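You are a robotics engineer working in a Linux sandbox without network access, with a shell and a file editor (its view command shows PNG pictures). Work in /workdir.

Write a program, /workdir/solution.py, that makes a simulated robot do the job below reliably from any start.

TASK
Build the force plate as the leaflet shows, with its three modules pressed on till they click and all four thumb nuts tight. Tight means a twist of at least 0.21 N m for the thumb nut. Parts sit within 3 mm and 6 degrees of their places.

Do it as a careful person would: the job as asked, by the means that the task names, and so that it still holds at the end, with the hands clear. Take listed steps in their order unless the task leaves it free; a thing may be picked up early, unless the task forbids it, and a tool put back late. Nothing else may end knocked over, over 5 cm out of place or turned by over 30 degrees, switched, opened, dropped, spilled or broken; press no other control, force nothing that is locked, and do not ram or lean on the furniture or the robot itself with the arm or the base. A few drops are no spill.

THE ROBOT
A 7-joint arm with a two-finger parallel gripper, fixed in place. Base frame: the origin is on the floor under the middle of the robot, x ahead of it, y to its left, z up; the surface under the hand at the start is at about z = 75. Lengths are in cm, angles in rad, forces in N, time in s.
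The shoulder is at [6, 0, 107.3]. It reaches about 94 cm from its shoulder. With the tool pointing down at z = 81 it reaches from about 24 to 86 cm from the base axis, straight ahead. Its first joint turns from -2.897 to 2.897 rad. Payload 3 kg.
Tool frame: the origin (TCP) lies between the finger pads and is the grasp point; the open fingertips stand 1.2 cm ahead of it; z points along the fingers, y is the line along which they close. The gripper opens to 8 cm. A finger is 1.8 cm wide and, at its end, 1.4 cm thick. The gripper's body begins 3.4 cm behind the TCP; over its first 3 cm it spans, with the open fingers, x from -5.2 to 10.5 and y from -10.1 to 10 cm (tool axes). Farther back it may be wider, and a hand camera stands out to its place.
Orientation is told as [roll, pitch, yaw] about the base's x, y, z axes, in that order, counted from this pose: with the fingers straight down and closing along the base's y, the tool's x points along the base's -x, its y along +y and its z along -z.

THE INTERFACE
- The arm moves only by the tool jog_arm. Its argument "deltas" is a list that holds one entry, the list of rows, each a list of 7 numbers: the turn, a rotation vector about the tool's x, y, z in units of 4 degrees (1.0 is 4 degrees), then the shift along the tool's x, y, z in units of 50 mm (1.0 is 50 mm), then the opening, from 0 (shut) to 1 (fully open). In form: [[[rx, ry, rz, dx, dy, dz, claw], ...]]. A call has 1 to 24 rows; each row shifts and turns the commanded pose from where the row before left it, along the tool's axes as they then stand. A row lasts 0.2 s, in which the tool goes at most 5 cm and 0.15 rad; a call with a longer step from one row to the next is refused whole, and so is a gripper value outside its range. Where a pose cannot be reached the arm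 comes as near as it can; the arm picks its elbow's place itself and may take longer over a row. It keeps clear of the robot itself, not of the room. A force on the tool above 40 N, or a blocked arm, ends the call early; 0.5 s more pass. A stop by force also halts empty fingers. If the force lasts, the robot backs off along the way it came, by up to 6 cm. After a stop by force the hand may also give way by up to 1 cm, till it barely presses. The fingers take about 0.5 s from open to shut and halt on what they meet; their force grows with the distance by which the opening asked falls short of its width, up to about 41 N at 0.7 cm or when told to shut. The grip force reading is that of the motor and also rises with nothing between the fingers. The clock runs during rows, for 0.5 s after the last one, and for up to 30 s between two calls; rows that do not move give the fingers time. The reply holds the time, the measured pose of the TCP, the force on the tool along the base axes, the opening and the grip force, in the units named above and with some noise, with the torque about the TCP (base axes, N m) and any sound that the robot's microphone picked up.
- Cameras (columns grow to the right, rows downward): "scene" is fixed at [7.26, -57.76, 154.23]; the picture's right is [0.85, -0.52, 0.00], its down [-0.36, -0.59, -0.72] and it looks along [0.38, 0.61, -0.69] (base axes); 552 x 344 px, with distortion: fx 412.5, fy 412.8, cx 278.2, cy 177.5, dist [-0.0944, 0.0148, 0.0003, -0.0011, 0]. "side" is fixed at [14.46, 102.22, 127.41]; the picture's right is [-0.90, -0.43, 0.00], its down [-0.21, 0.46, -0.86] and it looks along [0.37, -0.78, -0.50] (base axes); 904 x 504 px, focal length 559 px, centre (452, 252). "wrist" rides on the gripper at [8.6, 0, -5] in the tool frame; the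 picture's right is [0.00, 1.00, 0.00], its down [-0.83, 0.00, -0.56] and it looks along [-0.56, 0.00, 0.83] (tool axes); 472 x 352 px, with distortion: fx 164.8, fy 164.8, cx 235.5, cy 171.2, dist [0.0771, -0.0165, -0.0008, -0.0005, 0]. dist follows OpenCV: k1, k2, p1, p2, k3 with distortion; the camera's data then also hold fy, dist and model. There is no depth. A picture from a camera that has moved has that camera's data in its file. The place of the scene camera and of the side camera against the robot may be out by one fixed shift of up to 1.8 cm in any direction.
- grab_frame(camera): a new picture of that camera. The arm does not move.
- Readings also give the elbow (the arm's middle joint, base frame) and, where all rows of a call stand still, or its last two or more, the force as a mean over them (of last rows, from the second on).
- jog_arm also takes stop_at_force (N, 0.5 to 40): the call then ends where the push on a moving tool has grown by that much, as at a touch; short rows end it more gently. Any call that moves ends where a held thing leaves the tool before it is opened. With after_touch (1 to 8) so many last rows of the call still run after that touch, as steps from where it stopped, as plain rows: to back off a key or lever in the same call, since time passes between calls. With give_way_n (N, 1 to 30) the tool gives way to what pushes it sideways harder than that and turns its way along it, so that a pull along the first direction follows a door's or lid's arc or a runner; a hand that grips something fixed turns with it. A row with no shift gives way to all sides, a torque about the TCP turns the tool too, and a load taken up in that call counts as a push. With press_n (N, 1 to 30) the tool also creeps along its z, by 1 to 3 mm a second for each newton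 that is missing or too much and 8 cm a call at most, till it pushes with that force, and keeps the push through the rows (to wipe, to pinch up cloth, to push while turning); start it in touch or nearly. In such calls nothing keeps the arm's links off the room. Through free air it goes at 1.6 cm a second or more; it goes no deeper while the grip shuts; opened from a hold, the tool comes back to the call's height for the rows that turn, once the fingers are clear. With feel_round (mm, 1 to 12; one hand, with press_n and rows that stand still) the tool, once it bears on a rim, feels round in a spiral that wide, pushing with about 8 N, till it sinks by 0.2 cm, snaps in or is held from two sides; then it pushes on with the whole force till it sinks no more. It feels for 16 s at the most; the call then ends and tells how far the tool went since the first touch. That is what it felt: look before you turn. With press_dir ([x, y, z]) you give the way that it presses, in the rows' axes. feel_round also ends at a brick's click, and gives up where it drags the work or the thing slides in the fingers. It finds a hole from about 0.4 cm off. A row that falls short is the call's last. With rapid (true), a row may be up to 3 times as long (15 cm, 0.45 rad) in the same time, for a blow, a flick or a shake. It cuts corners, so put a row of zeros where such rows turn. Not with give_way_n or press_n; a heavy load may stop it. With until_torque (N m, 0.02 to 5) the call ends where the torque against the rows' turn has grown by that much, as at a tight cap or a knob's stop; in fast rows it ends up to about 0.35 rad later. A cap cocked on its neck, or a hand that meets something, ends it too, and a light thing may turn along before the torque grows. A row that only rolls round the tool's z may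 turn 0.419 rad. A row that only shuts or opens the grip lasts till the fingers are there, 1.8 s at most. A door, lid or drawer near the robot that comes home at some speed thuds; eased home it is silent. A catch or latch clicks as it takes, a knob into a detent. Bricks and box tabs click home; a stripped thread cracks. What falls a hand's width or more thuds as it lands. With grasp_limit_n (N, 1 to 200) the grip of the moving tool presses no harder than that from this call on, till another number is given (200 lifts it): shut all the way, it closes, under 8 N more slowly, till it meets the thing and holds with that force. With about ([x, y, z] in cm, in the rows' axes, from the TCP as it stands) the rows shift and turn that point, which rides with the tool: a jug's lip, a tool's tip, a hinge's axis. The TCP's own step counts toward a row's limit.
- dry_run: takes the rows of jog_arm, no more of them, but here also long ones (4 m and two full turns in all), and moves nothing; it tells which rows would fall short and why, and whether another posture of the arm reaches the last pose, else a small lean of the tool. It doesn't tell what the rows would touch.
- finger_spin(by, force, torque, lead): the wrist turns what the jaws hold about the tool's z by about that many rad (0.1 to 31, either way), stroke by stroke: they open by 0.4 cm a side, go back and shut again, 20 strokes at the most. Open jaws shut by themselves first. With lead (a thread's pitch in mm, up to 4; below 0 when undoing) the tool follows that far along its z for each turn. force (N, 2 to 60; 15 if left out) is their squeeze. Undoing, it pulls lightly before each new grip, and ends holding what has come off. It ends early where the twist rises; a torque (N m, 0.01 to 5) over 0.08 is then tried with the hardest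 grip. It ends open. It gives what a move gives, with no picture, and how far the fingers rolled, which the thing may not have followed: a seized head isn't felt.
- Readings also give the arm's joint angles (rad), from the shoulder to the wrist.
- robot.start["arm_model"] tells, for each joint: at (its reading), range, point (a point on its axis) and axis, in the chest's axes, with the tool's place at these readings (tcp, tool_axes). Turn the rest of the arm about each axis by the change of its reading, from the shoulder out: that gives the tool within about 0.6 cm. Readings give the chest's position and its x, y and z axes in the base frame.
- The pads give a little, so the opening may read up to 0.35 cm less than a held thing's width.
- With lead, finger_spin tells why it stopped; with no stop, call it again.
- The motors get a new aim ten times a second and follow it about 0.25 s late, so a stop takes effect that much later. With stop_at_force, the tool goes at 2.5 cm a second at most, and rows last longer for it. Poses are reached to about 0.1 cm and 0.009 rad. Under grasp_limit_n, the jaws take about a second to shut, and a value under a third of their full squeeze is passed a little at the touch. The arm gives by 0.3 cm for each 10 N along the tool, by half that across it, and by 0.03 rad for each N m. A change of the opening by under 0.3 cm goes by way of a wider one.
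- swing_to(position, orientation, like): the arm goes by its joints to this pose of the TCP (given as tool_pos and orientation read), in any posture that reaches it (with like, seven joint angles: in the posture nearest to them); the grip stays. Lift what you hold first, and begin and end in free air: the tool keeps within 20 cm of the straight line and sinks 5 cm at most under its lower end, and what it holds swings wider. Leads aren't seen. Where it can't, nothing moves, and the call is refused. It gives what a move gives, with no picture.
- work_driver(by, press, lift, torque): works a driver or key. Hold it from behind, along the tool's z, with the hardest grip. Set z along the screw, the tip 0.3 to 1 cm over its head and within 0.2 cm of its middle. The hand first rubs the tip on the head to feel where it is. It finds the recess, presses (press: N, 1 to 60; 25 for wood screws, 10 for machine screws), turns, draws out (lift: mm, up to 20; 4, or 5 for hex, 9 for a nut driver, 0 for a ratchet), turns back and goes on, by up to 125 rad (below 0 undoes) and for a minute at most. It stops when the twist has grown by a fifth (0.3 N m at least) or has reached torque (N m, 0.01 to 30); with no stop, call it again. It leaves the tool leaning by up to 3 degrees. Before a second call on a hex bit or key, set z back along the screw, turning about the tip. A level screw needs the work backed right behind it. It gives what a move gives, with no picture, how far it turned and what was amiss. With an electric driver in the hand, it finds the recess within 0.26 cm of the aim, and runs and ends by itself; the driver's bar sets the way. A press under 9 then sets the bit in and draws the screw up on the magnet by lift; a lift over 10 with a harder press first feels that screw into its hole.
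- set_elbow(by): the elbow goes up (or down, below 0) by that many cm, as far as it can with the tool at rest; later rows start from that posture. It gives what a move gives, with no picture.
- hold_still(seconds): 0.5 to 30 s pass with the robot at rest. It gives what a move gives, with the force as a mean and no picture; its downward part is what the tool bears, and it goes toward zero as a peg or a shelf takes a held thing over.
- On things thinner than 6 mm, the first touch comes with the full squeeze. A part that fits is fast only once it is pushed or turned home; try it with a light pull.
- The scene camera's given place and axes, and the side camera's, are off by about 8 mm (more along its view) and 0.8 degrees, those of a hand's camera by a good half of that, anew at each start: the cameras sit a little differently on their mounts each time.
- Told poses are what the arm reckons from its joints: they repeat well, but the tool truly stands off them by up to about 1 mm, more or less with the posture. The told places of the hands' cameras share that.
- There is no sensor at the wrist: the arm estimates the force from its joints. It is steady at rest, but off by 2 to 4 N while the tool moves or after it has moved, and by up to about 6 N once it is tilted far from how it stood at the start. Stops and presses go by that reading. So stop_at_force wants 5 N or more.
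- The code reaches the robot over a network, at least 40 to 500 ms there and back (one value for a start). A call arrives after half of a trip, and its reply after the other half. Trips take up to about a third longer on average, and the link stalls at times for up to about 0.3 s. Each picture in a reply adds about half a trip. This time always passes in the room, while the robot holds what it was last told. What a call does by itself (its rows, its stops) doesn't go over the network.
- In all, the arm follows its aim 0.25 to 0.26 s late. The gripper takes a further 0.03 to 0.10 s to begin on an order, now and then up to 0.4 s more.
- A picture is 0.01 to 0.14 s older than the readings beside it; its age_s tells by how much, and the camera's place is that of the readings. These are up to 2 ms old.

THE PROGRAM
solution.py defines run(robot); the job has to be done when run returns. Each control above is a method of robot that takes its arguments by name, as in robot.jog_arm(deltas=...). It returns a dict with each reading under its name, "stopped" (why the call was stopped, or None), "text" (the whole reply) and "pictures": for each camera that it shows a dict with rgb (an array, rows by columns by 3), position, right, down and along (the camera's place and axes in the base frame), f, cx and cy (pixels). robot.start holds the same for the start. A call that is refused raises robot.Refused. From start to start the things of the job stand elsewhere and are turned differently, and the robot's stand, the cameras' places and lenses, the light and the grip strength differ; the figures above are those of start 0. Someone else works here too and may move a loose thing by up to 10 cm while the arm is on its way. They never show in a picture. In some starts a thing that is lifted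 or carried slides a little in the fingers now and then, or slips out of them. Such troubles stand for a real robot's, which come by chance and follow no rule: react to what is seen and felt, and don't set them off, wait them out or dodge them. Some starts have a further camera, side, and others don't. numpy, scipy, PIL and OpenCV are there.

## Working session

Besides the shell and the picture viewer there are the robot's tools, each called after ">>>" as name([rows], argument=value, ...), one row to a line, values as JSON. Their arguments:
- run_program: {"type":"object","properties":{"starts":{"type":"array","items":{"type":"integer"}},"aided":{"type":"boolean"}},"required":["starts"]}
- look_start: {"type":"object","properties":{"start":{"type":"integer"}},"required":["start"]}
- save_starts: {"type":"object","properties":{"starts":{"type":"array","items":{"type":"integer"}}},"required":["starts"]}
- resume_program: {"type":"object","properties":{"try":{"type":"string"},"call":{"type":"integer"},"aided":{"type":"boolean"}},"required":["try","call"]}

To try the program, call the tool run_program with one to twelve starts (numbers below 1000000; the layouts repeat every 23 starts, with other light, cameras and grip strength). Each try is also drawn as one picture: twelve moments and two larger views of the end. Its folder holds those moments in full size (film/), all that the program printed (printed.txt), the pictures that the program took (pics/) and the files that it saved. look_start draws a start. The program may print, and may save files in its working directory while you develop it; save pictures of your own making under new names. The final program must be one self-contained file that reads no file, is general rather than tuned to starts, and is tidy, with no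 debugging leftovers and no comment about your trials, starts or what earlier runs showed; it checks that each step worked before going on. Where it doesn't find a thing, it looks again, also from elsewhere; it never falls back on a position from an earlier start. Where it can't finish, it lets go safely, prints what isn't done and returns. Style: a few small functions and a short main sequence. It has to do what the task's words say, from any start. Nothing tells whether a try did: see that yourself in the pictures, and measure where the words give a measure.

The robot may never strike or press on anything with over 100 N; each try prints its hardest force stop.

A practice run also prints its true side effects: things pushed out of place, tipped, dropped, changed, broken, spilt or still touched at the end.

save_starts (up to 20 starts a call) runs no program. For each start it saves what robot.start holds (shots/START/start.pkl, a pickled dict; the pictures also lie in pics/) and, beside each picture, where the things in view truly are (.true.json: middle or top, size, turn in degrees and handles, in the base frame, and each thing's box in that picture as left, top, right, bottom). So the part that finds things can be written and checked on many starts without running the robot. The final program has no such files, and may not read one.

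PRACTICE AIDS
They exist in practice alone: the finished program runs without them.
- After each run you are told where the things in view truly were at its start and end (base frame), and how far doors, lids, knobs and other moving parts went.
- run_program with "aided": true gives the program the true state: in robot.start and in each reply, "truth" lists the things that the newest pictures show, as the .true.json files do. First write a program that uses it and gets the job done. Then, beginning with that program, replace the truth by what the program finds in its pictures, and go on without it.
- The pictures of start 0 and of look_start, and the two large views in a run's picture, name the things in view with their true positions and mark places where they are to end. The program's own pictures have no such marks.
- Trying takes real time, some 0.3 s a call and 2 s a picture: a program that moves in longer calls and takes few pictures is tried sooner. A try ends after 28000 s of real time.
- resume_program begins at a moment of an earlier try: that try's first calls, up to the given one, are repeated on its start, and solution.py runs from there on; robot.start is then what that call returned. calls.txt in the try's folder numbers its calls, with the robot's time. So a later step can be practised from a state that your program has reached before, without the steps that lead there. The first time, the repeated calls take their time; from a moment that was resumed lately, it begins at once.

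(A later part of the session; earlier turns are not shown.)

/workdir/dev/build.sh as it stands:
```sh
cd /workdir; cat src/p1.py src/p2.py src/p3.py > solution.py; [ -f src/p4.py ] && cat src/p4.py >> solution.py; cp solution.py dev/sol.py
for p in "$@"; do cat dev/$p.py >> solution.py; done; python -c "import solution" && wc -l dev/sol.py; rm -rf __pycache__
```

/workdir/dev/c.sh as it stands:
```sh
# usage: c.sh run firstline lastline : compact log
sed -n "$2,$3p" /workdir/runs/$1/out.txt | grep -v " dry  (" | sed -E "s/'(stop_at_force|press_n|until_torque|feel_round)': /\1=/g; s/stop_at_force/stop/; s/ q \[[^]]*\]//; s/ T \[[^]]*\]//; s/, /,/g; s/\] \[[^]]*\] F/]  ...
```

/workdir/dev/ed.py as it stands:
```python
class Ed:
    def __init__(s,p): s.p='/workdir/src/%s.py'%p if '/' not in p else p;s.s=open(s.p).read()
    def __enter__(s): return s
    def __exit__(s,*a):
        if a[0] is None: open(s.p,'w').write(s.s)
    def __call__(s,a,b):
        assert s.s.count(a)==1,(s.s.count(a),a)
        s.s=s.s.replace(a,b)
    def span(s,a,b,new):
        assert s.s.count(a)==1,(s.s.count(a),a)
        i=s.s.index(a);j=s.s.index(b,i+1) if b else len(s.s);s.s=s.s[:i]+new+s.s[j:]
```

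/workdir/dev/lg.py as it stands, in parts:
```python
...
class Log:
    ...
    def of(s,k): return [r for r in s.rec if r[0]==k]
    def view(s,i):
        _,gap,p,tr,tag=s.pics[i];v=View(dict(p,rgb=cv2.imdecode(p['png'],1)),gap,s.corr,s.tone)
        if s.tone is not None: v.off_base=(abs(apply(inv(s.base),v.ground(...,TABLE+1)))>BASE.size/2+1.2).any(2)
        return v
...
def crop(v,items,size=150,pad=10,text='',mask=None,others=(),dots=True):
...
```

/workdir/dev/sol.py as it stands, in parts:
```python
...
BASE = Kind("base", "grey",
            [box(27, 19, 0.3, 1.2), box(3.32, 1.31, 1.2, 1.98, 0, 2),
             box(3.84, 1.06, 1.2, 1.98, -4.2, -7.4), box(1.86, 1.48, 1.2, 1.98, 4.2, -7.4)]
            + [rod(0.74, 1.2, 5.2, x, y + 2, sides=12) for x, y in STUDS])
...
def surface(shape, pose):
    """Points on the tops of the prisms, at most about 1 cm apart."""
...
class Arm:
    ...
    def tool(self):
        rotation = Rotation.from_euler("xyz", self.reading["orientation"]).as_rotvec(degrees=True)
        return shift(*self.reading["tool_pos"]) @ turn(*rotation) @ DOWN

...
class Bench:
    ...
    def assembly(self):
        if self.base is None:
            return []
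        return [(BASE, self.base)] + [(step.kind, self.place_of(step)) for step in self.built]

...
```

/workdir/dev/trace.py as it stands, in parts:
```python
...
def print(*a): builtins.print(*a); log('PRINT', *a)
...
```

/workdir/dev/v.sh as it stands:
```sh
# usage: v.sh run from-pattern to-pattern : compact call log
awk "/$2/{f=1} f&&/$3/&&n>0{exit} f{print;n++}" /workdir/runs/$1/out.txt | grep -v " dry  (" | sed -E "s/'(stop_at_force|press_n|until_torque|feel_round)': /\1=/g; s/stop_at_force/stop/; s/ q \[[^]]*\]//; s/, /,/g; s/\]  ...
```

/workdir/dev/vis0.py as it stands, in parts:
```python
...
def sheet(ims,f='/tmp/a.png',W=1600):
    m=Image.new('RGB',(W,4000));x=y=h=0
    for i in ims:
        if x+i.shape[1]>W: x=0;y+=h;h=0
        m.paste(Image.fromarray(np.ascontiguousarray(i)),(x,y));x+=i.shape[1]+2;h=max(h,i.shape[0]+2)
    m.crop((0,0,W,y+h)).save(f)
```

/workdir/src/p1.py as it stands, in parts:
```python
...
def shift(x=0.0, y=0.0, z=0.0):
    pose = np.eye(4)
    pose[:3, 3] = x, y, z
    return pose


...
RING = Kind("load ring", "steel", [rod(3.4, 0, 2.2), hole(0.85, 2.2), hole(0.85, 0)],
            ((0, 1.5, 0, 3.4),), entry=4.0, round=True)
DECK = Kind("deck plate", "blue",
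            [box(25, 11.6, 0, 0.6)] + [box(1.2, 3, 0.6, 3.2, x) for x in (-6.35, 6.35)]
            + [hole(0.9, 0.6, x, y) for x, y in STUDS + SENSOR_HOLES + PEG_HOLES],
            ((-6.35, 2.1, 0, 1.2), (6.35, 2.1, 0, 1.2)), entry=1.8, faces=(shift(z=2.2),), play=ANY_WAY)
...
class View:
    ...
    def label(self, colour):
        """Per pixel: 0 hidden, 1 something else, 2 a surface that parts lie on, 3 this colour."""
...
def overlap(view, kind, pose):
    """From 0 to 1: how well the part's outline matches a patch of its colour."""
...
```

>>> run_program(starts=[13,15,41])

```text
start 13: the program ran to its end; ended at 0 s after 0 calls; force stops 0; side effects: none; picture: runs/017_start13/film.png
truly, at the start (base frame, cm): force plate base middle [45.2, 39.3, 77.6], turned -49.0 degrees; load ring middle [63.5, 22.9, 76.1], turned -127.0 degrees; load ring middle [66.7, 10.3, 76.1], turned -56.0 degrees; load ring middle [46.4, 17.2, 76.1], turned 104.0 degrees; load ring middle [80.7, -0.8, 76.1], turned -99.0 degrees; deck plate middle [27.8, 79.4, 78.1], turned -85.0 degrees; fence peg middle [62.6, 15.8, 76.8], turned 159.0 degrees; fence peg middle [80.0, 27.4, 76.8], turned -21.0 degrees; fence peg middle [57.1, 49.5, 76.8], turned -165.0 degrees; fence peg middle [65.6, 40.9, 76.8], turned 161.0 degrees; vibration sensor middle [68.4, 20.7, 77.1], turned 28.0 degrees; vibration sensor middle [74.7, 13.3, 77.1], turned -73.0 degrees; backing board middle [8.7, 61.0, 75.6], turned -151.0 degrees; pine test piece middle [21.8, 51.3, 77.2], turned -120.0 degrees; amplifier module middle [24.4, 37.3, 75.9], turned 151.0 degrees; battery module middle [62.9, -0.3, 76.5], turned 128.0 degrees
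truly, at the end (base frame, cm): force plate base middle [45.2, 39.3, 77.6], turned -49.0 degrees; load ring middle [63.5, 22.9, 76.1], turned -127.0 degrees; load ring middle [66.7, 10.3, 76.1], turned -56.0 degrees; load ring middle [46.4, 17.2, 76.1], turned 104.0 degrees; load ring middle [80.7, -0.8, 76.1], turned -99.0 degrees; deck plate middle [27.8, 79.4, 78.1], turned -85.0 degrees; fence peg middle [62.6, 15.8, 76.8], turned 159.0 degrees; fence peg middle [80.0, 27.4, 76.8], turned -21.0 degrees; fence peg middle [57.1, 49.5, 76.8], turned -165.0 degrees; fence peg middle [65.6, 40.9, 76.8], turned 161.0 degrees; vibration sensor middle [68.4, 20.7, 77.1], turned 28.0 degrees; vibration sensor middle [74.7, 13.3, 77.1], turned -73.0 degrees; backing board middle [8.7, 61.0, 75.6], turned -151.0 degrees; pine test piece middle [21.8, 51.3, 77.2], turned -120.0 degrees; amplifier module middle [24.4, 37.3, 75.9], turned 151.0 degrees; battery module middle [62.9, -0.3, 76.5], turned 128.0 degrees
ine 1461, in g
    r = f(*a, **k)
  File "solution.py", line 975, in survey
    views = self.sweep(radius)
  File "solution.py", line 962, in sweep
    if not self.travel(from_polar(azimuth, radius, TABLE + 27)):
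           ~~~~~~~~~~~^^^^^^^^^^^^^^^^^^^^^^^^^^^^^^^^^^^^^^^^^
  File "solution.py", line 910, in travel
    arm, load, solids = self.arm, self.arm.load, self.solids()
                                                 ~~~~~~~~~~~^^
  File "solution.py", line 899, in solids
    return np.vstack([surface(kind.shape, pose) for kind, pose in self.assembly()])
                      ~~~~~~~^^^^^^^^^^^^^^^^^^
  File "solution.py", line 679, in surface
    return apply(pose, np.vstack(points))
  File "solution.py", line 48, in apply
    return np.asarray(points) @ pose[:3, :3].T + pose[:3, 3]
                                ~~~~^^^^^^^^
TypeError: 'NoneType' object is not subscriptable

start 15: the program ran to its end; ended at 0 s after 0 calls; force stops 0; side effects: none; picture: runs/017_start15/film.png
truly, at the start (base frame, cm): force plate base middle [42.4, 35.4, 77.6], turned -45.0 degrees; load ring middle [74.5, 33.8, 76.1], turned -88.0 degrees; load ring middle [83.5, 7.4, 76.1], turned -42.0 degrees; load ring middle [53.7, 44.9, 76.1], turned -68.0 degrees; load ring middle [64.1, 19.4, 76.1], turned -96.0 degrees; deck plate middle [21.8, 60.0, 78.1], turned -69.0 degrees; fence peg middle [34.3, 17.9, 76.8], turned -106.0 degrees; fence peg middle [49.8, 0.1, 76.8], turned -147.0 degrees; fence peg middle [57.9, 0.7, 76.8], turned 87.0 degrees; fence peg middle [70.7, 8.0, 76.8], turned -165.0 degrees; vibration sensor middle [67.9, 31.6, 77.1], turned -172.0 degrees; vibration sensor middle [80.2, 22.3, 77.1], turned 111.0 degrees; backing board middle [1.3, 65.9, 75.6], turned 49.0 degrees; pine test piece middle [14.2, 42.7, 77.2], turned -38.0 degrees; amplifier module middle [63.4, -5.8, 75.9], turned 64.0 degrees; battery module middle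 [74.8, -5.6, 76.5], turned -100.0 degrees
truly, at the end (base frame, cm): force plate base middle [42.4, 35.4, 77.6], turned -45.0 degrees; load ring middle [74.5, 33.8, 76.1], turned -88.0 degrees; load ring middle [83.5, 7.4, 76.1], turned -42.0 degrees; load ring middle [53.7, 44.9, 76.1], turned -68.0 degrees; load ring middle [64.1, 19.4, 76.1], turned -96.0 degrees; deck plate middle [21.8, 60.0, 78.1], turned -69.0 degrees; fence peg middle [34.3, 17.9, 76.8], turned -106.0 degrees; fence peg middle [49.8, 0.1, 76.8], turned -147.0 degrees; fence peg middle [57.9, 0.7, 76.8], turned 87.0 degrees; fence peg middle [70.7, 8.0, 76.8], turned -165.0 degrees; vibration sensor middle [67.9, 31.6, 77.1], turned -172.0 degrees; vibration sensor middle [80.2, 22.3, 77.1], turned 111.0 degrees; backing board middle [1.3, 65.9, 75.6], turned 49.0 degrees; pine test piece middle [14.2, 42.7, 77.2], turned -38.0 degrees; amplifier module middle [63.4, -5.8, 75.9], turned 64.0 degrees; battery module middle [74.8, -5.6, 76.5], turned -100.0 degrees
ine 1461, in g
    r = f(*a, **k)
  File "solution.py", line 975, in survey
    views = self.sweep(radius)
  File "solution.py", line 962, in sweep
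    if not self.travel(from_polar(azimuth, radius, TABLE + 27)):
           ~~~~~~~~~~~^^^^^^^^^^^^^^^^^^^^^^^^^^^^^^^^^^^^^^^^^
  File "solution.py", line 910, in travel
    arm, load, solids = self.arm, self.arm.load, self.solids()
                                                 ~~~~~~~~~~~^^
  File "solution.py", line 899, in solids
    return np.vstack([surface(kind.shape, pose) for kind, pose in self.assembly()])
                      ~~~~~~~^^^^^^^^^^^^^^^^^^
  File "solution.py", line 679, in surface
    return apply(pose, np.vstack(points))
  File "solution.py", line 48, in apply
    return np.asarray(points) @ pose[:3, :3].T + pose[:3, 3]
                                ~~~~^^^^^^^^
TypeError: 'NoneType' object is not subscriptable

start 41: the program ran to its end; ended at 0 s after 0 calls; force stops 0; side effects: none; picture: runs/017_start41/film.png
truly, at the start (base frame, cm): force plate base middle [40.5, 39.6, 77.6], turned -108.0 degrees; load ring middle [55.9, 16.4, 76.1], turned 88.0 degrees; load ring middle [90.2, 7.1, 76.1], turned -19.0 degrees; load ring middle [42.0, 10.8, 76.1], turned 99.0 degrees; load ring middle [80.2, 37.6, 76.1], turned -152.0 degrees; deck plate middle [13.9, 69.4, 77.8], turned 88.0 degrees; fence peg middle [65.7, 18.5, 76.8], turned -60.0 degrees; fence peg middle [58.9, 23.9, 76.8], turned -32.0 degrees; fence peg middle [72.4, 28.3, 76.8], turned 0.0 degrees; fence peg middle [55.1, 26.5, 76.8], turned -27.0 degrees; vibration sensor middle [81.4, 24.0, 77.1], turned 35.0 degrees; vibration sensor middle [71.2, -0.8, 77.1], turned -107.0 degrees; backing board middle [2.3, 62.4, 75.6], turned -119.0 degrees; pine test piece middle [11.6, 45.1, 77.2], turned -31.0 degrees; amplifier module middle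 [51.2, 10.1, 75.9], turned 120.0 degrees; battery module middle [58.4, 3.9, 76.5], turned -112.0 degrees
truly, at the end (base frame, cm): force plate base middle [40.5, 39.6, 77.6], turned -108.0 degrees; load ring middle [55.9, 16.4, 76.1], turned 88.0 degrees; load ring middle [90.2, 7.1, 76.1], turned -19.0 degrees; load ring middle [42.0, 10.8, 76.1], turned 99.0 degrees; load ring middle [80.2, 37.6, 76.1], turned -152.0 degrees; deck plate middle [13.9, 69.4, 77.8], turned 88.0 degrees; fence peg middle [65.7, 18.5, 76.8], turned -60.0 degrees; fence peg middle [58.9, 23.9, 76.8], turned -32.0 degrees; fence peg middle [72.4, 28.3, 76.8], turned 0.0 degrees; fence peg middle [55.1, 26.5, 76.8], turned -27.0 degrees; vibration sensor middle [81.4, 24.0, 77.1], turned 35.0 degrees; vibration sensor middle [71.2, -0.8, 77.1], turned -107.0 degrees; backing board middle [2.3, 62.4, 75.6], turned -119.0 degrees; pine test piece middle [11.6, 45.1, 77.2], turned -31.0 degrees; amplifier module middle [51.2, 10.1, 75.9], turned 120.0 degrees; battery module middle [58.4, 3.9, 76.5], turned -112.0 degrees
ine 1461, in g
    r = f(*a, **k)
  File "solution.py", line 975, in survey
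    views = self.sweep(radius)
  File "solution.py", line 962, in sweep
    if not self.travel(from_polar(azimuth, radius, TABLE + 27)):
           ~~~~~~~~~~~^^^^^^^^^^^^^^^^^^^^^^^^^^^^^^^^^^^^^^^^^
  File "solution.py", line 910, in travel
    arm, load, solids = self.arm, self.arm.load, self.solids()
                                                 ~~~~~~~~~~~^^
  File "solution.py", line 899, in solids
    return np.vstack([surface(kind.shape, pose) for kind, pose in self.assembly()])
                      ~~~~~~~^^^^^^^^^^^^^^^^^^
  File "solution.py", line 679, in surface
    return apply(pose, np.vstack(points))
  File "solution.py", line 48, in apply
    return np.asarray(points) @ pose[:3, :3].T + pose[:3, 3]
                                ~~~~^^^^^^^^
TypeError: 'NoneType' object is not subscriptable
```

```bash
cd /workdir/dev; python - <<'E'
from ed import Ed
with Ed('p3') as e:
    e('''        return [(BASE, self.base)] + [(step.kind''','''        if self.base is None:
            return []
        return [(BASE, self.base)] + [(step.kind''')
    e("np.vstack([surface(kind.shape, pose) for kind, pose in self.assembly()])","np.vstack([np.zeros((0, 3))] + [surface(kind.shape, pose) for kind, pose in self.assembly()])")
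E
bash build.sh trace; cat > names.py <<'E'
import symtable,builtins,sol,re
src=open('sol.py').read()
def walk(t):
    for s in t.get_symbols():
        if s.is_global() and not hasattr(sol,s.get_name()) and not hasattr(builtins,s.get_name()): print('UNDEFINED',t.get_name(),s.get_name())
    for c in t.get_children(): walk(c)
walk(symtable.symtable(src,'sol','exec'))
for n in set(re.findall(r'def (\w+)',src))|set(re.findall(r'^([A-Z_]+) =',src,re.M)):
    if len(re.findall(r'\b%s\b'%n,src))<2 and not n.startswith('__') and n!='run': print('UNUSED',n)
for i,l in enumerate(src.split('\n')):
    if len(l)>120: print('LONG',i+1,len(l))
E
python names.py
```

```text
1430 dev/sol.py
UNDEFINED top x
UNDEFINED top y
LONG 1337 122
```

>>> run_program(starts=[13,15,41])

```text
start 13: the program ran to its end; ended at 582 s after 443 calls; force stops 1, the hardest at 40 N; side effects: none; picture: runs/018_start13/film.png
truly, at the start (base frame, cm): force plate base middle [45.2, 39.3, 77.6], turned -49.0 degrees; load ring middle [63.5, 22.9, 76.1], turned -127.0 degrees; load ring middle [66.7, 10.3, 76.1], turned -56.0 degrees; load ring middle [46.4, 17.2, 76.1], turned 104.0 degrees; load ring middle [80.7, -0.8, 76.1], turned -99.0 degrees; deck plate middle [27.8, 79.4, 78.1], turned -85.0 degrees; fence peg middle [62.6, 15.8, 76.8], turned 159.0 degrees; fence peg middle [80.0, 27.4, 76.8], turned -21.0 degrees; fence peg middle [57.1, 49.5, 76.8], turned -165.0 degrees; fence peg middle [65.6, 40.9, 76.8], turned 161.0 degrees; vibration sensor middle [68.4, 20.7, 77.1], turned 28.0 degrees; vibration sensor middle [74.7, 13.3, 77.1], turned -73.0 degrees; backing board middle [8.7, 61.0, 75.6], turned -151.0 degrees; pine test piece middle [21.8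, 51.3, 77.2], turned -120.0 degrees; amplifier module middle [24.4, 37.3, 75.9], turned 151.0 degrees; battery module middle [62.9, -0.3, 76.5], turned 128.0 degrees
truly, at the end (base frame, cm): force plate base middle [45.1, 39.0, 77.6], turned -50.0 degrees; load ring middle [43.1, 50.9, 77.3], turned -147.0 degrees; load ring middle [50.1, 29.5, 77.3], turned -31.0 degrees; load ring middle [36.6, 45.5, 77.3], turned 114.0 degrees; load ring middle [56.5, 34.9, 77.3], turned 49.0 degrees; deck plate middle [27.8, 79.4, 78.1], turned -85.0 degrees; fence peg middle [62.6, 15.8, 76.8], turned 159.0 degrees; fence peg middle [80.0, 27.4, 76.8], turned -21.0 degrees; fence peg middle [57.1, 49.5, 76.8], turned -165.0 degrees; fence peg middle [65.6, 40.9, 76.8], turned 161.0 degrees; vibration sensor middle [68.4, 20.7, 77.1], turned 28.0 degrees; vibration sensor middle [74.7, 13.3, 77.1], turned -73.0 degrees; backing board middle [8.7, 61.0, 75.6], turned -151.0 degrees; pine test piece middle [21.8, 51.3, 77.2], turned -120.0 degrees; amplifier module middle [46.6, 40.2, 77.1], turned 131.0 degrees; battery module middle [62.9, -0.3, 76.5], turned 128.0 degrees
load ring: it is no longer where it was; trying again
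load ring: it slipped out of the fingers; trying again
solution.py:1464: UserWarning: Gimbal lock detected. Setting third angle to zero since it is not possible to uniquely determine all angles.
  if after: after(r, *a, **k)
Stopped: no load ring was found. Not done: load ring, deck plate, thumb nut, thumb nut, thumb nut, thumb nut, vibration sensor, vibration sensor, fence peg, fence peg, fence peg, fence peg, backing board, pine test piece, battery module, radio module

start 15: the program ran to its end; ended at 591 s after 373 calls; force stops 0; side effects: force nut3 is still touched; picture: runs/018_start15/film.png
truly, at the start (base frame, cm): force plate base middle [42.4, 35.4, 77.6], turned -45.0 degrees; load ring middle [74.5, 33.8, 76.1], turned -88.0 degrees; load ring middle [83.5, 7.4, 76.1], turned -42.0 degrees; load ring middle [53.7, 44.9, 76.1], turned -68.0 degrees; load ring middle [64.1, 19.4, 76.1], turned -96.0 degrees; deck plate middle [21.8, 60.0, 78.1], turned -69.0 degrees; fence peg middle [34.3, 17.9, 76.8], turned -106.0 degrees; fence peg middle [49.8, 0.1, 76.8], turned -147.0 degrees; fence peg middle [57.9, 0.7, 76.8], turned 87.0 degrees; fence peg middle [70.7, 8.0, 76.8], turned -165.0 degrees; vibration sensor middle [67.9, 31.6, 77.1], turned -172.0 degrees; vibration sensor middle [80.2, 22.3, 77.1], turned 111.0 degrees; backing board middle [1.3, 65.9, 75.6], turned 49.0 degrees; pine test piece middle [14.2, 42.7, 77.2], turned -38.0 degrees; amplifier module middle [63.4, -5.8, 75.9], turned 64.0 degrees; battery module middle [74.8, -5.6, 76.5], turned -100.0 degrees
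truly, at the end (base frame, cm): force plate base middle [42.4, 35.3, 77.6], turned -45.0 degrees; load ring middle [54.3, 32.3, 77.3], turned 15.0 degrees; load ring middle [48.3, 26.4, 77.3], turned 120.0 degrees; load ring middle [39.4, 47.2, 77.3], turned -43.0 degrees; load ring middle [33.5, 41.2, 77.3], turned -37.0 degrees; deck plate middle [43.8, 36.8, 80.0], turned 135.0 degrees; fence peg middle [34.3, 17.9, 76.8], turned -106.0 degrees; fence peg middle [49.8, 0.1, 76.8], turned -147.0 degrees; fence peg middle [57.9, 0.7, 76.8], turned 87.0 degrees; fence peg middle [70.7, 8.0, 76.8], turned -165.0 degrees; vibration sensor middle [70.3, 28.7, 75.9], turned -146.0 degrees; vibration sensor middle [80.2, 22.3, 77.1], turned 111.0 degrees; backing board middle [1.3, 65.9, 75.6], turned 49.0 degrees; pine test piece middle [14.2, 42.7, 77.2], turned -38.0 degrees; amplifier module middle [43.8, 36.8, 77.1], turned 135.0 degrees; battery module middle [74.8, -5.6, 76.5], turned -100.0 degrees
load ring: it slipped out of the fingers; trying again
solution.py:1464: UserWarning: Gimbal lock detected. Setting third angle to zero since it is not possible to uniquely determine all angles.
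  if after: after(r, *a, **k)
Traceback (most recent call last):
  File "solution.py", line 1491, in run
    try: _run(Spy(robot))
         ~~~~^^^^^^^^^^^^
  File "solution.py", line 1424, in run
    mount(bench, step)
    ~~~~~^^^^^^^^^^^^^
  File "solution.py", line 1463, in g
    r = f(*a, **k)
  File "solution.py", line 1411, in mount
    return make_fast(bench, step)
  File "solution.py", line 1380, in make_fast
    (tighten if step.kind.thread else click)(bench, step)
    ~~~~~~~~~~~~~~~~~~~~~~~~~~~~~~~~~~~~~~~~^^^^^^^^^^^^^
  File "solution.py", line 1463, in g
    r = f(*a, **k)
  File "solution.py", line 1369, in tighten
    stopped = arm.twist_to(stroke[0], THREAD_PITCH, 16, until_torque=TIGHT + 0.05)
TypeError: Arm.twist_to() takes from 2 to 3 positional arguments but 4 were given

start 41: the program ran to its end; ended at 440 s after 292 calls; force stops 0; side effects: force nut2 is still touched; picture: runs/018_start41/film.png
truly, at the start (base frame, cm): force plate base middle [40.5, 39.6, 77.6], turned -108.0 degrees; load ring middle [55.9, 16.4, 76.1], turned 88.0 degrees; load ring middle [90.2, 7.1, 76.1], turned -19.0 degrees; load ring middle [42.0, 10.8, 76.1], turned 99.0 degrees; load ring middle [80.2, 37.6, 76.1], turned -152.0 degrees; deck plate middle [13.9, 69.4, 77.8], turned 88.0 degrees; fence peg middle [65.7, 18.5, 76.8], turned -60.0 degrees; fence peg middle [58.9, 23.9, 76.8], turned -32.0 degrees; fence peg middle [72.4, 28.3, 76.8], turned 0.0 degrees; fence peg middle [55.1, 26.5, 76.8], turned -27.0 degrees; vibration sensor middle [81.4, 24.0, 77.1], turned 35.0 degrees; vibration sensor middle [71.2, -0.8, 77.1], turned -107.0 degrees; backing board middle [2.3, 62.4, 75.6], turned -119.0 degrees; pine test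 piece middle [11.6, 45.1, 77.2], turned -31.0 degrees; amplifier module middle [51.2, 10.1, 75.9], turned 120.0 degrees; battery module middle [58.4, 3.9, 76.5], turned -112.0 degrees
truly, at the end (base frame, cm): force plate base middle [40.5, 39.6, 77.6], turned -108.0 degrees; load ring middle [49.6, 47.7, 77.3], turned 100.0 degrees; load ring middle [35.2, 30.3, 77.3], turned -22.0 degrees; load ring middle [41.7, 50.3, 77.3], turned 100.0 degrees; load ring middle [43.1, 27.7, 77.3], turned -140.0 degrees; deck plate middle [42.3, 39.1, 80.0], turned 72.0 degrees; fence peg middle [65.7, 18.5, 76.8], turned -60.0 degrees; fence peg middle [58.9, 23.9, 76.8], turned -32.0 degrees; fence peg middle [72.4, 28.3, 76.8], turned 0.0 degrees; fence peg middle [55.1, 26.5, 76.8], turned -27.0 degrees; vibration sensor middle [81.4, 24.0, 77.1], turned 35.0 degrees; vibration sensor middle [71.2, -0.8, 77.1], turned -107.0 degrees; backing board middle [2.3, 62.4, 75.6], turned -119.0 degrees; pine test piece middle [11.6, 45.1, 77.2], turned -31.0 degrees; amplifier module middle [42.4, 39.0, 77.1], turned 72.0 degrees; battery module middle [58.4, 3.9, 76.5], turned -112.0 degrees
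load ring: it is no longer where it was; trying again
deck plate: it stands proud of its seat; trying again
Traceback (most recent call last):
  File "solution.py", line 1491, in run
    try: _run(Spy(robot))
         ~~~~^^^^^^^^^^^^
  File "solution.py", line 1424, in run
    mount(bench, step)
    ~~~~~^^^^^^^^^^^^^
  File "solution.py", line 1463, in g
    r = f(*a, **k)
  File "solution.py", line 1411, in mount
    return make_fast(bench, step)
  File "solution.py", line 1380, in make_fast
    (tighten if step.kind.thread else click)(bench, step)
    ~~~~~~~~~~~~~~~~~~~~~~~~~~~~~~~~~~~~~~~~^^^^^^^^^^^^^
  File "solution.py", line 1463, in g
    r = f(*a, **k)
  File "solution.py", line 1369, in tighten
    stopped = arm.twist_to(stroke[0], THREAD_PITCH, 16, until_torque=TIGHT + 0.05)
TypeError: Arm.twist_to() takes from 2 to 3 positional arguments but 4 were given
```

```bash
cd /workdir; cat > dev/s.sh <<'E'
# usage: s.sh run [from-pattern] [nlines] : event summary
grep -nE "^(MOUNT|PRINT|STUDY|PLAN|WORKED|PROUD|SCAN|SET_DOWN|FOUND|EXAMINE|CLICK|END)|ident|limit|left the|blocked" /workdir/runs/$1/out.txt | awk "/${2:-.}/{f=1} f" | head -${3:-400} | sed -E "s/, /,/g; s/ real [0-9]+//; s/ +/ /g; s/ T \[.*\] / /" | cut -c1-150
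E
bash dev/s.sh 018_start13 "MOUNT 1" 75; echo; bash dev/s.sh 018_start15 "left the" 50
```

```text
114:MOUNT 1 load ring t 104.5 call 93
115:EXAMINE load ring [46.5 17.2 76.1]
119: ident [(0.78,[46.4,17.2,76.1])]
120:FOUND load ring [46.4,17.17,75.0] [0.0,-0.0,0.0]
122:PLAN load ring 400 cost 0.0 [23.0,43.9,76.5,52.0,-0.0,-0.0] open 5.0 
143:WORKED load ring 0.05 [-0.0,0.03,-0.05,0.34,-0.27,-0.22]
148:PROUD load ring 0.03 [0.93,0.93,0.6]
149:MOUNT 2 load ring t 134.2 call 112
150:EXAMINE load ring [63.5 22.9 76.1]
154: ident [(0.81,[63.5,22.9,76.1]),(0.78,[66.7,10.2,76.1]),(0.03,[56.7,36.1,77.3])]
155:FOUND load ring [63.53,22.89,75.0] [0.0,-0.0,-0.0]
157:PLAN load ring 242 cost 0.0 [21.7,61.9,76.5,83.3,-0.0,-0.0] open 5.0 
178:WORKED load ring 0.05 [-0.04,0.01,-0.05,-0.15,-0.04,-0.16]
183:PROUD load ring 0.04 [0.88,0.9,0.42]
184:MOUNT 3 load ring t 166.0 call 131
185:EXAMINE load ring [66.7 10.2 76.1]
189: ident [(0.85,[66.7,10.3,76.1]),(0.52,[80.9,-0.9,76.1])]
190:FOUND load ring [66.73,10.3,75.0] [-0.0,-0.0,-0.4]
192:PLAN load ring 428 cost 0.0 [9.6,61.6,76.5,50.0,-0.0,-0.0] open 5.0 
216:WORKED load ring 0.06 [0.03,-0.03,-0.06,0.43,-0.29,0.34]
221:PROUD load ring 0.07 [0.93,0.9,0.61]
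222:MOUNT 4 load ring t 200.5 call 153
223:EXAMINE load ring [80.7 -0.8 76.1]
227: ident [(0.86,[80.7,-0.8,76.1]),(0.15,[65.0,0.8,76.1]),(0.02,[73.3,-8.5,76.1])]
228:FOUND load ring [80.71,-0.78,75.0] [0.0,-0.0,-0.2]
230:PLAN load ring 339 cost 0.0 [-0.6,74.7,76.5,45.4,-0.0,-0.0] open 5.0 
234:PRINT load ring: it is no longer where it was; trying again
237:EXAMINE load ring [80.8 -0.8 81.1]
241: ident [(0.83,[86.1,-0.8,76.1]),(0.13,[64.9,0.8,76.1]),(0.03,[73.4,-8.3,76.1])]
245: ident [(0.77,[86.0,-0.8,76.1]),(0.02,[72.6,-9.0,76.1])]
246:FOUND load ring [86.04,-0.77,75.0] [0.0,-0.0,0.0]
248:PLAN load ring 72 cost 1.0 [-0.6,80.0,76.6,-14.4,-2.5,-9.7] open 5.0 
273:WORKED load ring 2.24 [-0.39,-0.05,-2.21,-0.13,-0.09,-0.45]
274: #184 2 252.9 [56.57,35.27,80.66] [0.012,-0.173,2.299] F [0.6,-0.2,-4.8] stopped in row 2: the force on the tool passed its limit at 40 N (the rea
278: #186 3 255.3 [56.77,35.22,83.61] [0.016,-0.215,2.274] F [1.6,-1.5,-1.7] stopped in row 3: the held thing left the tool (4.2s)
279:PRINT load ring: it slipped out of the fingers; trying again
282:EXAMINE load ring [56.8 35.2 83.6]
286: ident [(0.09,[58.0,36.3,77.3]),(0.03,[55.8,34.1,77.9])]
287:FOUND load ring None
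288:EXAMINE load ring [37. 37.9 77.3]
292: ident [(0.13,[28.8,23.6,76.1])]
293:FOUND load ring None
294:EXAMINE load ring [47.4 4.5 76.1]
298: ident [(0.1,[36.0,14.7,76.7]),(0.06,[61.8,-1.7,76.1])]
299:FOUND load ring None
300:SCAN 0.0
337:EXAMINE load ring [35.8 39.3 77.9]
341: ident [(0.11,[28.4,24.8,76.7]),(0.01,[53.2,40.6,77.9])]
342:FOUND load ring None
343:EXAMINE load ring [56.6 34.9 77.3]
347: ident [(0.27,[58.1,36.2,77.9]),(0.15,[38.6,37.5,77.9]),(0.03,[56.5,34.4,77.9])]
361:STUDY load ring 5 score 0.14 [58.57,36.4,73.8] [0.0,0.0,144.0] low -2.40
362:FOUND load ring None
363:EXAMINE load ring [51. 28.4 77.9]
367: ident [(0.35,[56.6,34.9,77.9]),(0.31,[37.6,36.6,77.9]),(0.11,[50.2,37.7,77.3])]
371: ident [(0.08,[58.3,36.1,77.3])]
372:FOUND load ring None
373:EXAMINE load ring [73.6 -8.6 76.7]
377: ident [(0.23,[64.8,0.0,76.1]),(0.15,[73.4,-8.7,76.7])]
381: ident [(0.2,[64.1,0.9,76.1]),(0.14,[73.6,-8.3,76.7]),(0.02,[62.1,-1.5,76.7])]
382:FOUND load ring None
383:EXAMINE load ring [13.5 62.9 76.7]
388: ident [(0.07,[10.1,60.3,76.7]),(0.04,[8.2,62.1,76.1])]
389:FOUND load ring None
390:EXAMINE load ring [65.2 1.3 76.7]
394: ident [(0.24,[64.5,1.5,76.7]),(0.09,[73.4,-8.8,76.7])]
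408:STUDY load ring 5 score 0.05 [63.78,2.32,76.58] [52.4,90.0,0.0] low -0.10
409:FOUND load ring None
410:SCAN 0.5
447:EXAMINE load ring [56.6 34.9 77.3]
451: ident [(0.08,[58.0,36.2,77.3]),(0.02,[56.1,33.7,77.9])]
452:FOUND load ring None
453:EXAMINE load ring [37.8 44.6 77.9]
457: ident [(0.08,[36.5,37.6,77.3]),(0.0,[54.1,35.6,77.9])]
458:FOUND load ring None

211: #150 4 219.0 [74.56,33.95,82.76] [-0.002,0.002,1.831] F [-0.9,-0.7,2.6] stopped in row 2: the held thing left the tool (0.8s)
212:EXAMINE load ring [74.5 33.9 81.5]
216: ident [(0.48,[70.7,31.1,76.1]),(0.18,[57.2,32.4,77.3]),(0.01,[85.0,45.4,76.1])]
220: ident [(0.42,[70.9,31.5,76.1]),(0.13,[71.2,25.6,76.7]),(0.12,[69.2,27.5,76.1])]
234:STUDY load ring 5 score 0.26 [71.75,32.31,76.69] [128.6,90.0,0.0] low 0.00
235:FOUND load ring None
236:EXAMINE load ring [83.5 7.4 76.1]
240: ident [(0.75,[83.5,7.4,76.1]),(0.18,[77.1,-2.0,76.7]),(0.12,[84.2,-8.6,76.7])]
254:STUDY load ring 5 score 0.69 [83.5,7.4,75.0] [0.0,0.0,152.9] low 0.00
255:FOUND load ring [83.5,7.4,75.0] [0.0,0.0,152.9]
257:PLAN load ring 162 cost 0.8 [5.5,77.9,76.6,-32.5,-5.4,-8.4] open 5.0 
279:WORKED load ring 0.06 [-0.0,-0.0,-0.06,0.06,-0.2,-0.05]
284:PROUD load ring 0.01 [0.91,0.93,0.45]
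285:MOUNT 4 load ring t 309.1 call 202
286:EXAMINE load ring [46.2 35.9 77.3]
290: ident [(0.31,[49.5,27.8,77.3]),(0.13,[54.9,33.7,77.9]),(0.11,[46.3,38.3,77.9])]
294: ident [(0.25,[47.9,36.6,77.9]),(0.15,[54.8,33.0,77.9]),(0.06,[53.0,36.0,77.9])]
298: ident [(0.18,[46.0,37.7,77.3]),(0.11,[55.0,32.7,77.9]),(0.08,[36.0,43.3,77.3])]
299:FOUND load ring None
300:EXAMINE load ring [17.9 44.9 76.1]
304: ident [(0.18,[23.7,46.3,76.7]),(0.14,[19.4,43.3,76.7]),(0.11,[8.1,37.1,76.7])]
305:FOUND load ring None
306:EXAMINE load ring [36.8 39. 77.3]
310: ident [(0.08,[48.0,31.2,77.9]),(0.05,[36.9,31.1,77.3])]
311:FOUND load ring None
312:SCAN 0.0
349:EXAMINE load ring [70.6 31.3 76.1]
353: ident [(0.53,[71.0,31.3,76.7]),(0.1,[74.7,22.9,76.7]),(0.06,[73.2,24.1,76.7])]
367:STUDY load ring 5 score 0.52 [72.0,31.75,76.76] [153.7,90.0,0.0] low 0.07
368:FOUND load ring [72.0,31.75,76.76] [153.7,90.0,0.0]
370:PLAN load ring 208 cost 22.3 [24.6,72.2,77.4,3.9,9.3,-29.5] open 8.0 STAGE
379:SET_DOWN 4 t 412.1 call 276
390:EXAMINE load ring [ 4.5 53.7 81.9]
394: ident [(0.81,[5.7,54.4,76.1]),(0.26,[4.7,67.6,76.7]),(0.14,[1.7,63.1,76.7])]
408:STUDY load ring 5 score 0.70 [5.65,54.39,75.01] [0.0,0.0,-30.5] low 0.01
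409:FOUND load ring [5.65,54.39,75.01] [0.0,0.0,-30.5]
411:PLAN load ring 344 cost 0.0 [90.4,54.4,76.5,44.1,0.0,0.0] open 5.0 
436:WORKED load ring 0.01 [-0.03,-0.11,-0.01,0.43,-0.18,0.27]
441:PROUD load ring 0.03 [0.86,0.56,0.62]
442:MOUNT 5 deck plate t 492.4 call 320
443:EXAMINE deck plate [21.8 60.1 76.9]
447: ident [(0.92,[21.8,60.1,76.8])]
448:FOUND deck plate [21.79,60.1,76.52] [-0.0,-4.0,110.7]
450:PLAN deck plate 41 cost 0.0 [71.5,57.0,78.2,129.2,2.5,-3.1] open 2.8 
476:WORKED deck plate 0.07 [0.09,-0.03,-0.11,0.01,0.13,-0.12]
481:PROUD deck plate 0.03 [0.83,0.75,0.55]
482:MOUNT 6 thumb nut t 533.7 call 344
483:EXAMINE thumb nut [60.8 9.5 76. ]
487: ident [(0.76,[55.2,22.1,76.0]),(0.75,[60.9,9.6,76.1]),(0.73,[53.1,11.9,76.0])]
488:FOUND thumb nut [60.87,9.55,75.0] [-0.0,-0.0,0.7]
```

```bash
cd /workdir; bash dev/v.sh 018_start41 "PUT_IN 5" "^END" | cut -c1-170 | grep -v "^ \+File\|~~\|^    " | head -90
```

```text
PUT_IN 5 deck plate t 300.7 real 412 call 205
 #207 24  306.2 [39.44,35.85,86.67] F [-0.7,0.4,-5.0] T [-0.47,0.12,-0.02] g 1.19 40.8   
 #208 3  307.4 [40.51,32.93,84.82] F [-0.5,-0.3,-5.4] T [-0.18,0.0,-0.07] g 1.19 40.5   
HELD deck plate sup 0.88 0.88 move [-0.08,-0.03,-0.03] [-0.11,0.08,0.28]
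HOST base [0.87,0.82] [-0.06,-0.04,0.02,-0.85,-0.29,0.04]
 #210 2  309.9 [40.66,32.9,83.02] F [0.7,-0.1,-5.2] T [-0.32,0.18,0.08] g 1.19 41.4   
HELD deck plate sup 0.88 0.88 move [-0.0,0.0,0.0] [0.01,-0.01,-0.0]
HOST base [0.57,0.59] [-0.11,0.11,-0.0,-0.02,0.0,-0.58]
 #212 1  311.9 [40.64,32.97,82.59] F [-1.5,0.0,-5.0] T [-0.42,-0.06,-0.05] g 1.19 41.3   
 #213 8 {stop=7} 313.2 [40.65,32.92,82.32] F [0.2,-0.3,-5.8] T [-0.28,0.24,0.07] g 1.19 40.7 stopped in row 3: FORCE  
  short 1.85
 #214 4 {press_n=9} 314.6 [40.67,32.9,81.93] F [-1.8,-5.0,1.3] T [0.19,-0.28,0.2] g 1.19 41.6   
 #215 1  315.4 [40.67,32.88,82.0] F [-2.4,-3.8,-3.7] T [0.1,-0.18,0.2] g 1.19 40.5   
 #216 4 {press_n=10,feel_round=4} 318.1 [40.56,32.77,81.29] F [-0.2,-0.3,-5.7] T [-0.23,0.06,0.05] g 1.19 41.0 stopped in row 4: it sank and bears again,or is held from t
 #217 24 {press_n=8} 323.5 [40.51,32.86,80.68] F [-2.8,2.1,3.4] T [-0.97,-0.1,0.21] g 1.22 40.7   
 #218 1  324.3 [40.53,32.81,80.71] F [-3.5,2.3,-1.9] T [-0.54,-0.1,0.32] g 1.22 40.9   
WORKED deck plate 0.21 [-0.06,0.15,-0.24,3.38,-1.14,-0.01]
 #219 1  326.3 [40.54,32.76,80.73] F [-2.0,0.7,-1.2] T [-0.1,-0.12,-0.03] g 2.09 0.0   
 #220 3  327.5 [40.54,32.73,85.63] F [-2.6,0.9,0.2] T [-0.2,-0.22,-0.17] g 2.09 0.0   
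HOST base [0.79,0.68] [0.11,-0.1,-0.02,-0.03,0.04,0.57]
PROUD deck plate 0.36 [0.58,0.87,0.52]
PRINT deck plate: it stands proud of its seat; trying again
PUT_BACK 5  t 327.5 real 472 call 221
 #222 2  328.9 [40.58,32.69,88.98] F [-0.4,-0.3,-1.2] T [0.07,0.05,0.09] g 2.09 0.1   
EXAMINE deck plate [40.5 32.7 85.6] real 473
 #224 6  330.9 [36.96,34.07,88.26] F [0.9,-0.6,-1.2] T [0.06,0.21,0.13] g 8.0 0.0   
  ident [(0.91,[42.4,38.9,79.0])]
 #227 4  332.7 [38.79,40.28,88.28] F [0.9,0.1,1.7] T [-0.01,0.45,0.07] g 8.0 0.1   
  ident [(0.85,[42.4,38.9,79.1])]
 #230 24  338.6 [38.68,41.75,89.0] F [-0.4,0.0,-1.4] T [-0.03,0.02,-0.06] g 8.0 0.1   
 #231 6  340.4 [38.63,42.18,84.89] F [-1.3,-0.5,-1.0] T [0.14,-0.09,-0.1] g 8.0 0.1   
 #234 13  343.9 [38.58,35.67,84.79] F [-0.5,-0.4,-1.0] T [0.0,0.16,0.07] g 8.0 0.0   
 #237 17  348.2 [46.21,35.74,84.89] F [0.3,-0.5,1.8] T [0.01,0.32,0.17] g 8.0 0.0   
 #240 13  352.1 [46.25,42.14,84.86] F [-0.2,0.6,0.1] T [0.06,0.02,-0.1] g 8.0 0.0   
STUDY deck plate 5 score 0.87 [42.43,38.93,78.77] [0.1,1.5,-108.1] low 2.22
FOUND deck plate [42.43,38.93,78.77] [0.1,1.5,-108.1]
APPROACH 5 deck plate t 352.1 real 499 call 241
PLAN deck plate 42 cost 0.0 [49.5,59.1,81.0,112.4,0.6,-1.4] open 2.8 
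 #243 10  360.0 [44.4,44.86,85.55] F [-1.2,0.6,-1.2] T [-0.03,-0.14,0.12] g 2.81 0.0   
 #245 10 {stop=10} 363.0 [44.41,44.9,81.04] F [-1.4,0.7,0.5] T [-0.11,-0.06,0.01] g 2.81 0.0   
  short 0.05
 #246 1  364.0 [44.41,44.9,81.05] F [-1.5,1.0,0.1] T [0.1,-0.25,-0.03] g 1.19 40.5   
 #247 5  365.6 [44.42,44.93,86.04] F [0.1,1.1,-6.2] T [0.2,0.0,-0.01] g 1.19 40.9   
PUT_IN 5 deck plate t 365.6 real 512 call 247
 #249 2  366.7 [44.41,45.06,84.9] F [-1.7,1.0,-4.6] T [0.21,-0.23,-0.03] g 1.19 41.3   
HELD deck plate sup 0.83 0.83 move [-0.02,-0.01,-0.04] [-0.07,0.13,-0.18]
HOST base [0.88,0.88] [0.02,0.03,-0.01,-0.24,-0.05,0.16]
 #251 2  368.9 [44.44,44.97,83.04] F [0.2,0.1,-4.9] T [0.25,0.0,0.1] g 1.19 41.2   
HELD deck plate sup 0.83 0.83 move [-0.0,-0.0,-0.0] [-0.0,0.03,-0.01]
HOST base [0.7,0.68] [0.01,-0.04,-0.01,-0.08,-0.01,-0.23]
 #253 1  371.0 [44.35,45.05,82.64] F [-0.6,0.3,-5.4] T [0.24,-0.25,0.02] g 1.19 41.0   
 #254 8 {stop=7} 373.2 [44.45,44.99,81.19] F [-1.2,-1.6,-4.5] T [0.38,-0.19,0.09] g 1.19 40.5 stopped in row 8: FORCE  
  short 0.68
 #255 4 {press_n=9} 374.6 [44.46,45.01,81.07] F [-2.0,-1.1,3.2] T [0.48,-0.26,0.12] g 1.19 40.7   
 #256 1  375.3 [44.47,45.01,81.09] F [-0.6,1.5,0.9] T [0.43,-0.28,0.1] g 1.19 41.4   
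 #257 4 {press_n=10,feel_round=4} 378.6 [44.3,45.11,80.56] F [-0.1,-0.8,-1.4] T [0.49,0.03,-0.04] g 1.19 41.1 stopped in row 4: it sank and bears again,or is held from tw
 #258 24 {press_n=8} 384.0 [44.3,45.12,80.55] F [-1.6,-1.1,2.6] T [0.4,-0.04,0.14] g 1.19 41.4   
 #259 1  384.8 [44.3,45.12,80.57] F [-0.7,-0.3,-2.5] T [0.41,-0.14,0.08] g 1.19 40.6   
WORKED deck plate 0.04 [-0.15,-0.12,-0.06,-0.98,0.23,-0.42]
 #260 1  385.8 [44.31,45.11,80.47] F [-1.5,-0.1,0.1] T [-0.02,-0.12,0.06] g 2.09 0.1   
 #261 3  387.0 [44.34,45.13,85.5] F [0.0,0.0,-0.8] T [0.02,0.21,-0.03] g 2.09 0.1   
HOST base [0.71,0.79] [0.06,0.32,0.15,-0.04,0.1,0.19]
 #264 16  391.3 [40.21,34.56,86.82] F [-2.0,0.2,0.4] T [-0.08,0.04,0.18] g 8.0 0.0   
HOST base [0.93,0.91] [-0.07,-0.32,-0.04,0.1,0.05,0.03]
PROUD deck plate 0.14 [0.94,0.93,0.65]
MOUNT 6 thumb nut t 391.3 real 580 call 265
EXAMINE thumb nut [77.5 30.2 76. ] real 582
 #267 14  397.2 [74.5,35.35,89.77] F [-1.0,0.1,-0.6] T [-0.12,0.16,0.2] g 8.0 0.0   
  ident [(0.8,[77.4,30.2,76.1]),(0.02,[81.3,23.3,76.1])]
FOUND thumb nut [77.43,30.16,75.0] [-0.0,0.0,0.1]
APPROACH 6 thumb nut t 397.2 real 587 call 268
PLAN thumb nut 97 cost 0.7 [22.9,77.5,76.5,52.2,0.0,0.0] open 4.5 
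 #270 9  402.6 [77.46,30.22,81.07] F [0.3,-0.3,-0.2] T [-0.02,0.18,0.04] g 4.49 0.1   
 #272 10 {stop=10} 405.4 [77.45,30.18,76.48] F [-1.3,-0.7,0.7] T [-0.02,-0.05,0.08] g 4.49 0.1   
  short -0.01
 #273 1  406.9 [77.45,30.16,76.5] F [-1.1,0.1,-0.8] T [-0.07,-0.02,0.13] g 2.87 40.7   
 #274 5  408.5 [77.38,30.17,81.41] F [-0.3,-0.4,-1.2] T [0.1,0.12,0.17] g 2.87 41.0   
PUT_IN 6 thumb nut t 408.5 real 597 call 274
 #276 24  414.1 [49.89,44.11,84.19] F [0.3,-0.1,0.1] T [-0.01,0.04,0.17] g 2.87 40.9   
 #277 6  415.9 [41.57,50.13,84.16] F [0.4,0.0,-1.7] T [-0.05,0.07,0.03] g 2.87 40.7   
HELD thumb nut sup 0.91 0.93 move [-0.04,-0.02,0.0] [-0.0,0.15,-0.05]
HOST deck plate [0.83,0.82] [-0.16,-0.08,0.03,0.48,0.14,-0.07]
 #279 2  417.9 [41.6,50.41,82.39] F [-0.3,-0.2,-0.6] T [-0.04,0.06,0.07] g 2.87 40.9   
HELD thumb nut sup 0.9 0.93 move [-0.01,-0.0,0.0] [0.01,-0.01,-0.04]
HOST deck plate [0.86,0.88] [0.09,-0.04,-0.02,0.27,-0.1,0.03]
 #281 1  419.5 [41.58,50.33,82.03] F [0.5,0.1,-1.3] T [0.01,0.02,0.07] g 2.87 40.7   
 #282 3 {stop=7} 420.9 [41.61,50.28,81.24] F [-2.5,-1.5,0.2] T [0.01,-0.11,0.12] g 2.87 40.5   
  short 0.03
WORKED thumb nut 0.03 [-0.04,0.09,-0.03,0.05,-0.31,0.03]
START_THREAD 6  t 420.9 real 616 call 282
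```

```bash
cd /workdir; bash dev/c.sh 018_start13 249 279; cd dev; cat > t22.py <<'E'
from lg import *
ims=[]
L=Log('018_start13');H=[r for r in L.of('held')][-2:]
for r in H:
    v=L.view(r[1]);ims.append(crop(v,[(RING,v.tool@r[4]),(BASE,[h for h in L.of('host') if h[1]==r[1]][0][3])],size=395,pad=60,text=str(r[1])))
v=L.view(H[-1][1]+1);T=shift(56.5,34.9,76.2)
ims+=[crop(v,[(RING,T)],size=395,pad=30,dots=False),crop(v,[(RING,T)],size=395,pad=30,mask=v.label('steel')/3)]
L=Log('018_start15')
for r in L.of('study')[0:3:2]:
    for i in range(r[1],r[1]+r[2]):
        v=L.view(i);ims+=[crop(v,[(RING,r[6][1])],size=155,pad=20,text=str(i)),crop(v,[(RING,r[6][1])],size=155,pad=20,mask=v.label('steel')/3,text='%.2f'%overlap(v,RING,r[6][1]))]
L=Log('018_start41')
for r in [r for r in L.of('held') if r[2]=='deck plate'][:2]:
    v=L.view(r[1]);ims.append(crop(v,[(BASE,[h for h in L.of('host') if h[1]==r[1]][0][3])],size=520,pad=0,others=[(DECK,v.tool@r[4])]))
sheet(ims)
E
rm -f /tmp/a.png; OMP_NUM_THREADS=1 python t22.py
```

```text
 #168 22 [86.06,-0.76,81.09] F [1.2,-0.7,-0.5] g 4.97 0.1 
P47 
 #170 9 {stop=10} [86.08,-0.8,76.76] F [0.5,-1.2,-0.6] g 4.97 0.0 
 short 0.01
 #171 1 [86.07,-0.81,76.75] F [1.1,-1.2,-1.2] g 3.35 43.0 
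 #172 5 [86.07,-0.78,81.71] F [0.3,0.8,-1.6] g 3.35 42.6 
PUT_IN 4 load ring t 228.7 real 286 call 172
 #174 24 [72.26,22.84,84.47] F [1.2,0.0,-1.4] g 3.35 42.7 
 #175 15 [56.78,35.48,84.3] F [0.1,-1.5,-0.6] g 3.35 43.0 
P48 
HELD load ring sup 0.92 0.92 move [0.03,-0.01,0.0] [0.09,-0.01,0.0]
HOST base [0.95,0.94] [0.04,-0.06,0.02,-0.05,-0.06,-0.02]
 #177 2 [56.64,35.58,82.57] F [1.2,-1.1,-1.5] g 3.35 43.9 
P49 
HELD load ring sup 0.85 0.86 move [-0.02,-0.01,0.0] [0.36,-0.29,-0.06]
HOST base [0.94,0.94] [0.03,0.01,0.05,0.1,0.01,-0.09]
 #179 1 [56.72,35.47,82.29] F [1.4,-0.5,0.2] g 3.35 42.6 
 #180 15 {stop=7} [56.73,35.52,80.16] F [-0.9,-1.3,2.0] g 0.76 43.1 @ 9: FORCE 
 short 2.25
 #181 4 {press_n=9} [56.73,35.52,80.16] F [-1.6,0.0,7.0] g 0.76 43.3 
 #182 1 [56.73,35.52,80.16] F [0.7,1.0,1.2] g 0.76 43.2 
 #183 4 {press_n=10,feel_round=4} [56.73,35.52,80.15] F [1.2,-0.6,0.8] g 0.76 42.8 @ 4: SANK {'went': [0.0,0.0,-0.01]} 
WORKED load ring 2.24 [-0.39,-0.05,-2.21,-0.13,-0.09,-0.45]
 #184 2 [56.57,35.27,80.66] F [0.6,-0.2,-4.8] g 0.76 43.3 @ 2: the force on the tool passed its limit at 40 N (the readings are from after the stop) 
P50 
HELD load ring sup 0.4 0.6 move [0.12,0.05,0.78] [-0.14,2.74,-0.0]
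HOST base [0.85,0.86] [0.06,-0.17,0.0,-0.1,-0.02,-0.64]
 #186 3 [56.77,35.22,83.61] F [1.6,-1.5,-1.7] g 0.0 33.3 @ 3: the held thing left the tool 
PRINT load ring: it slipped out of the fingers; trying again
```

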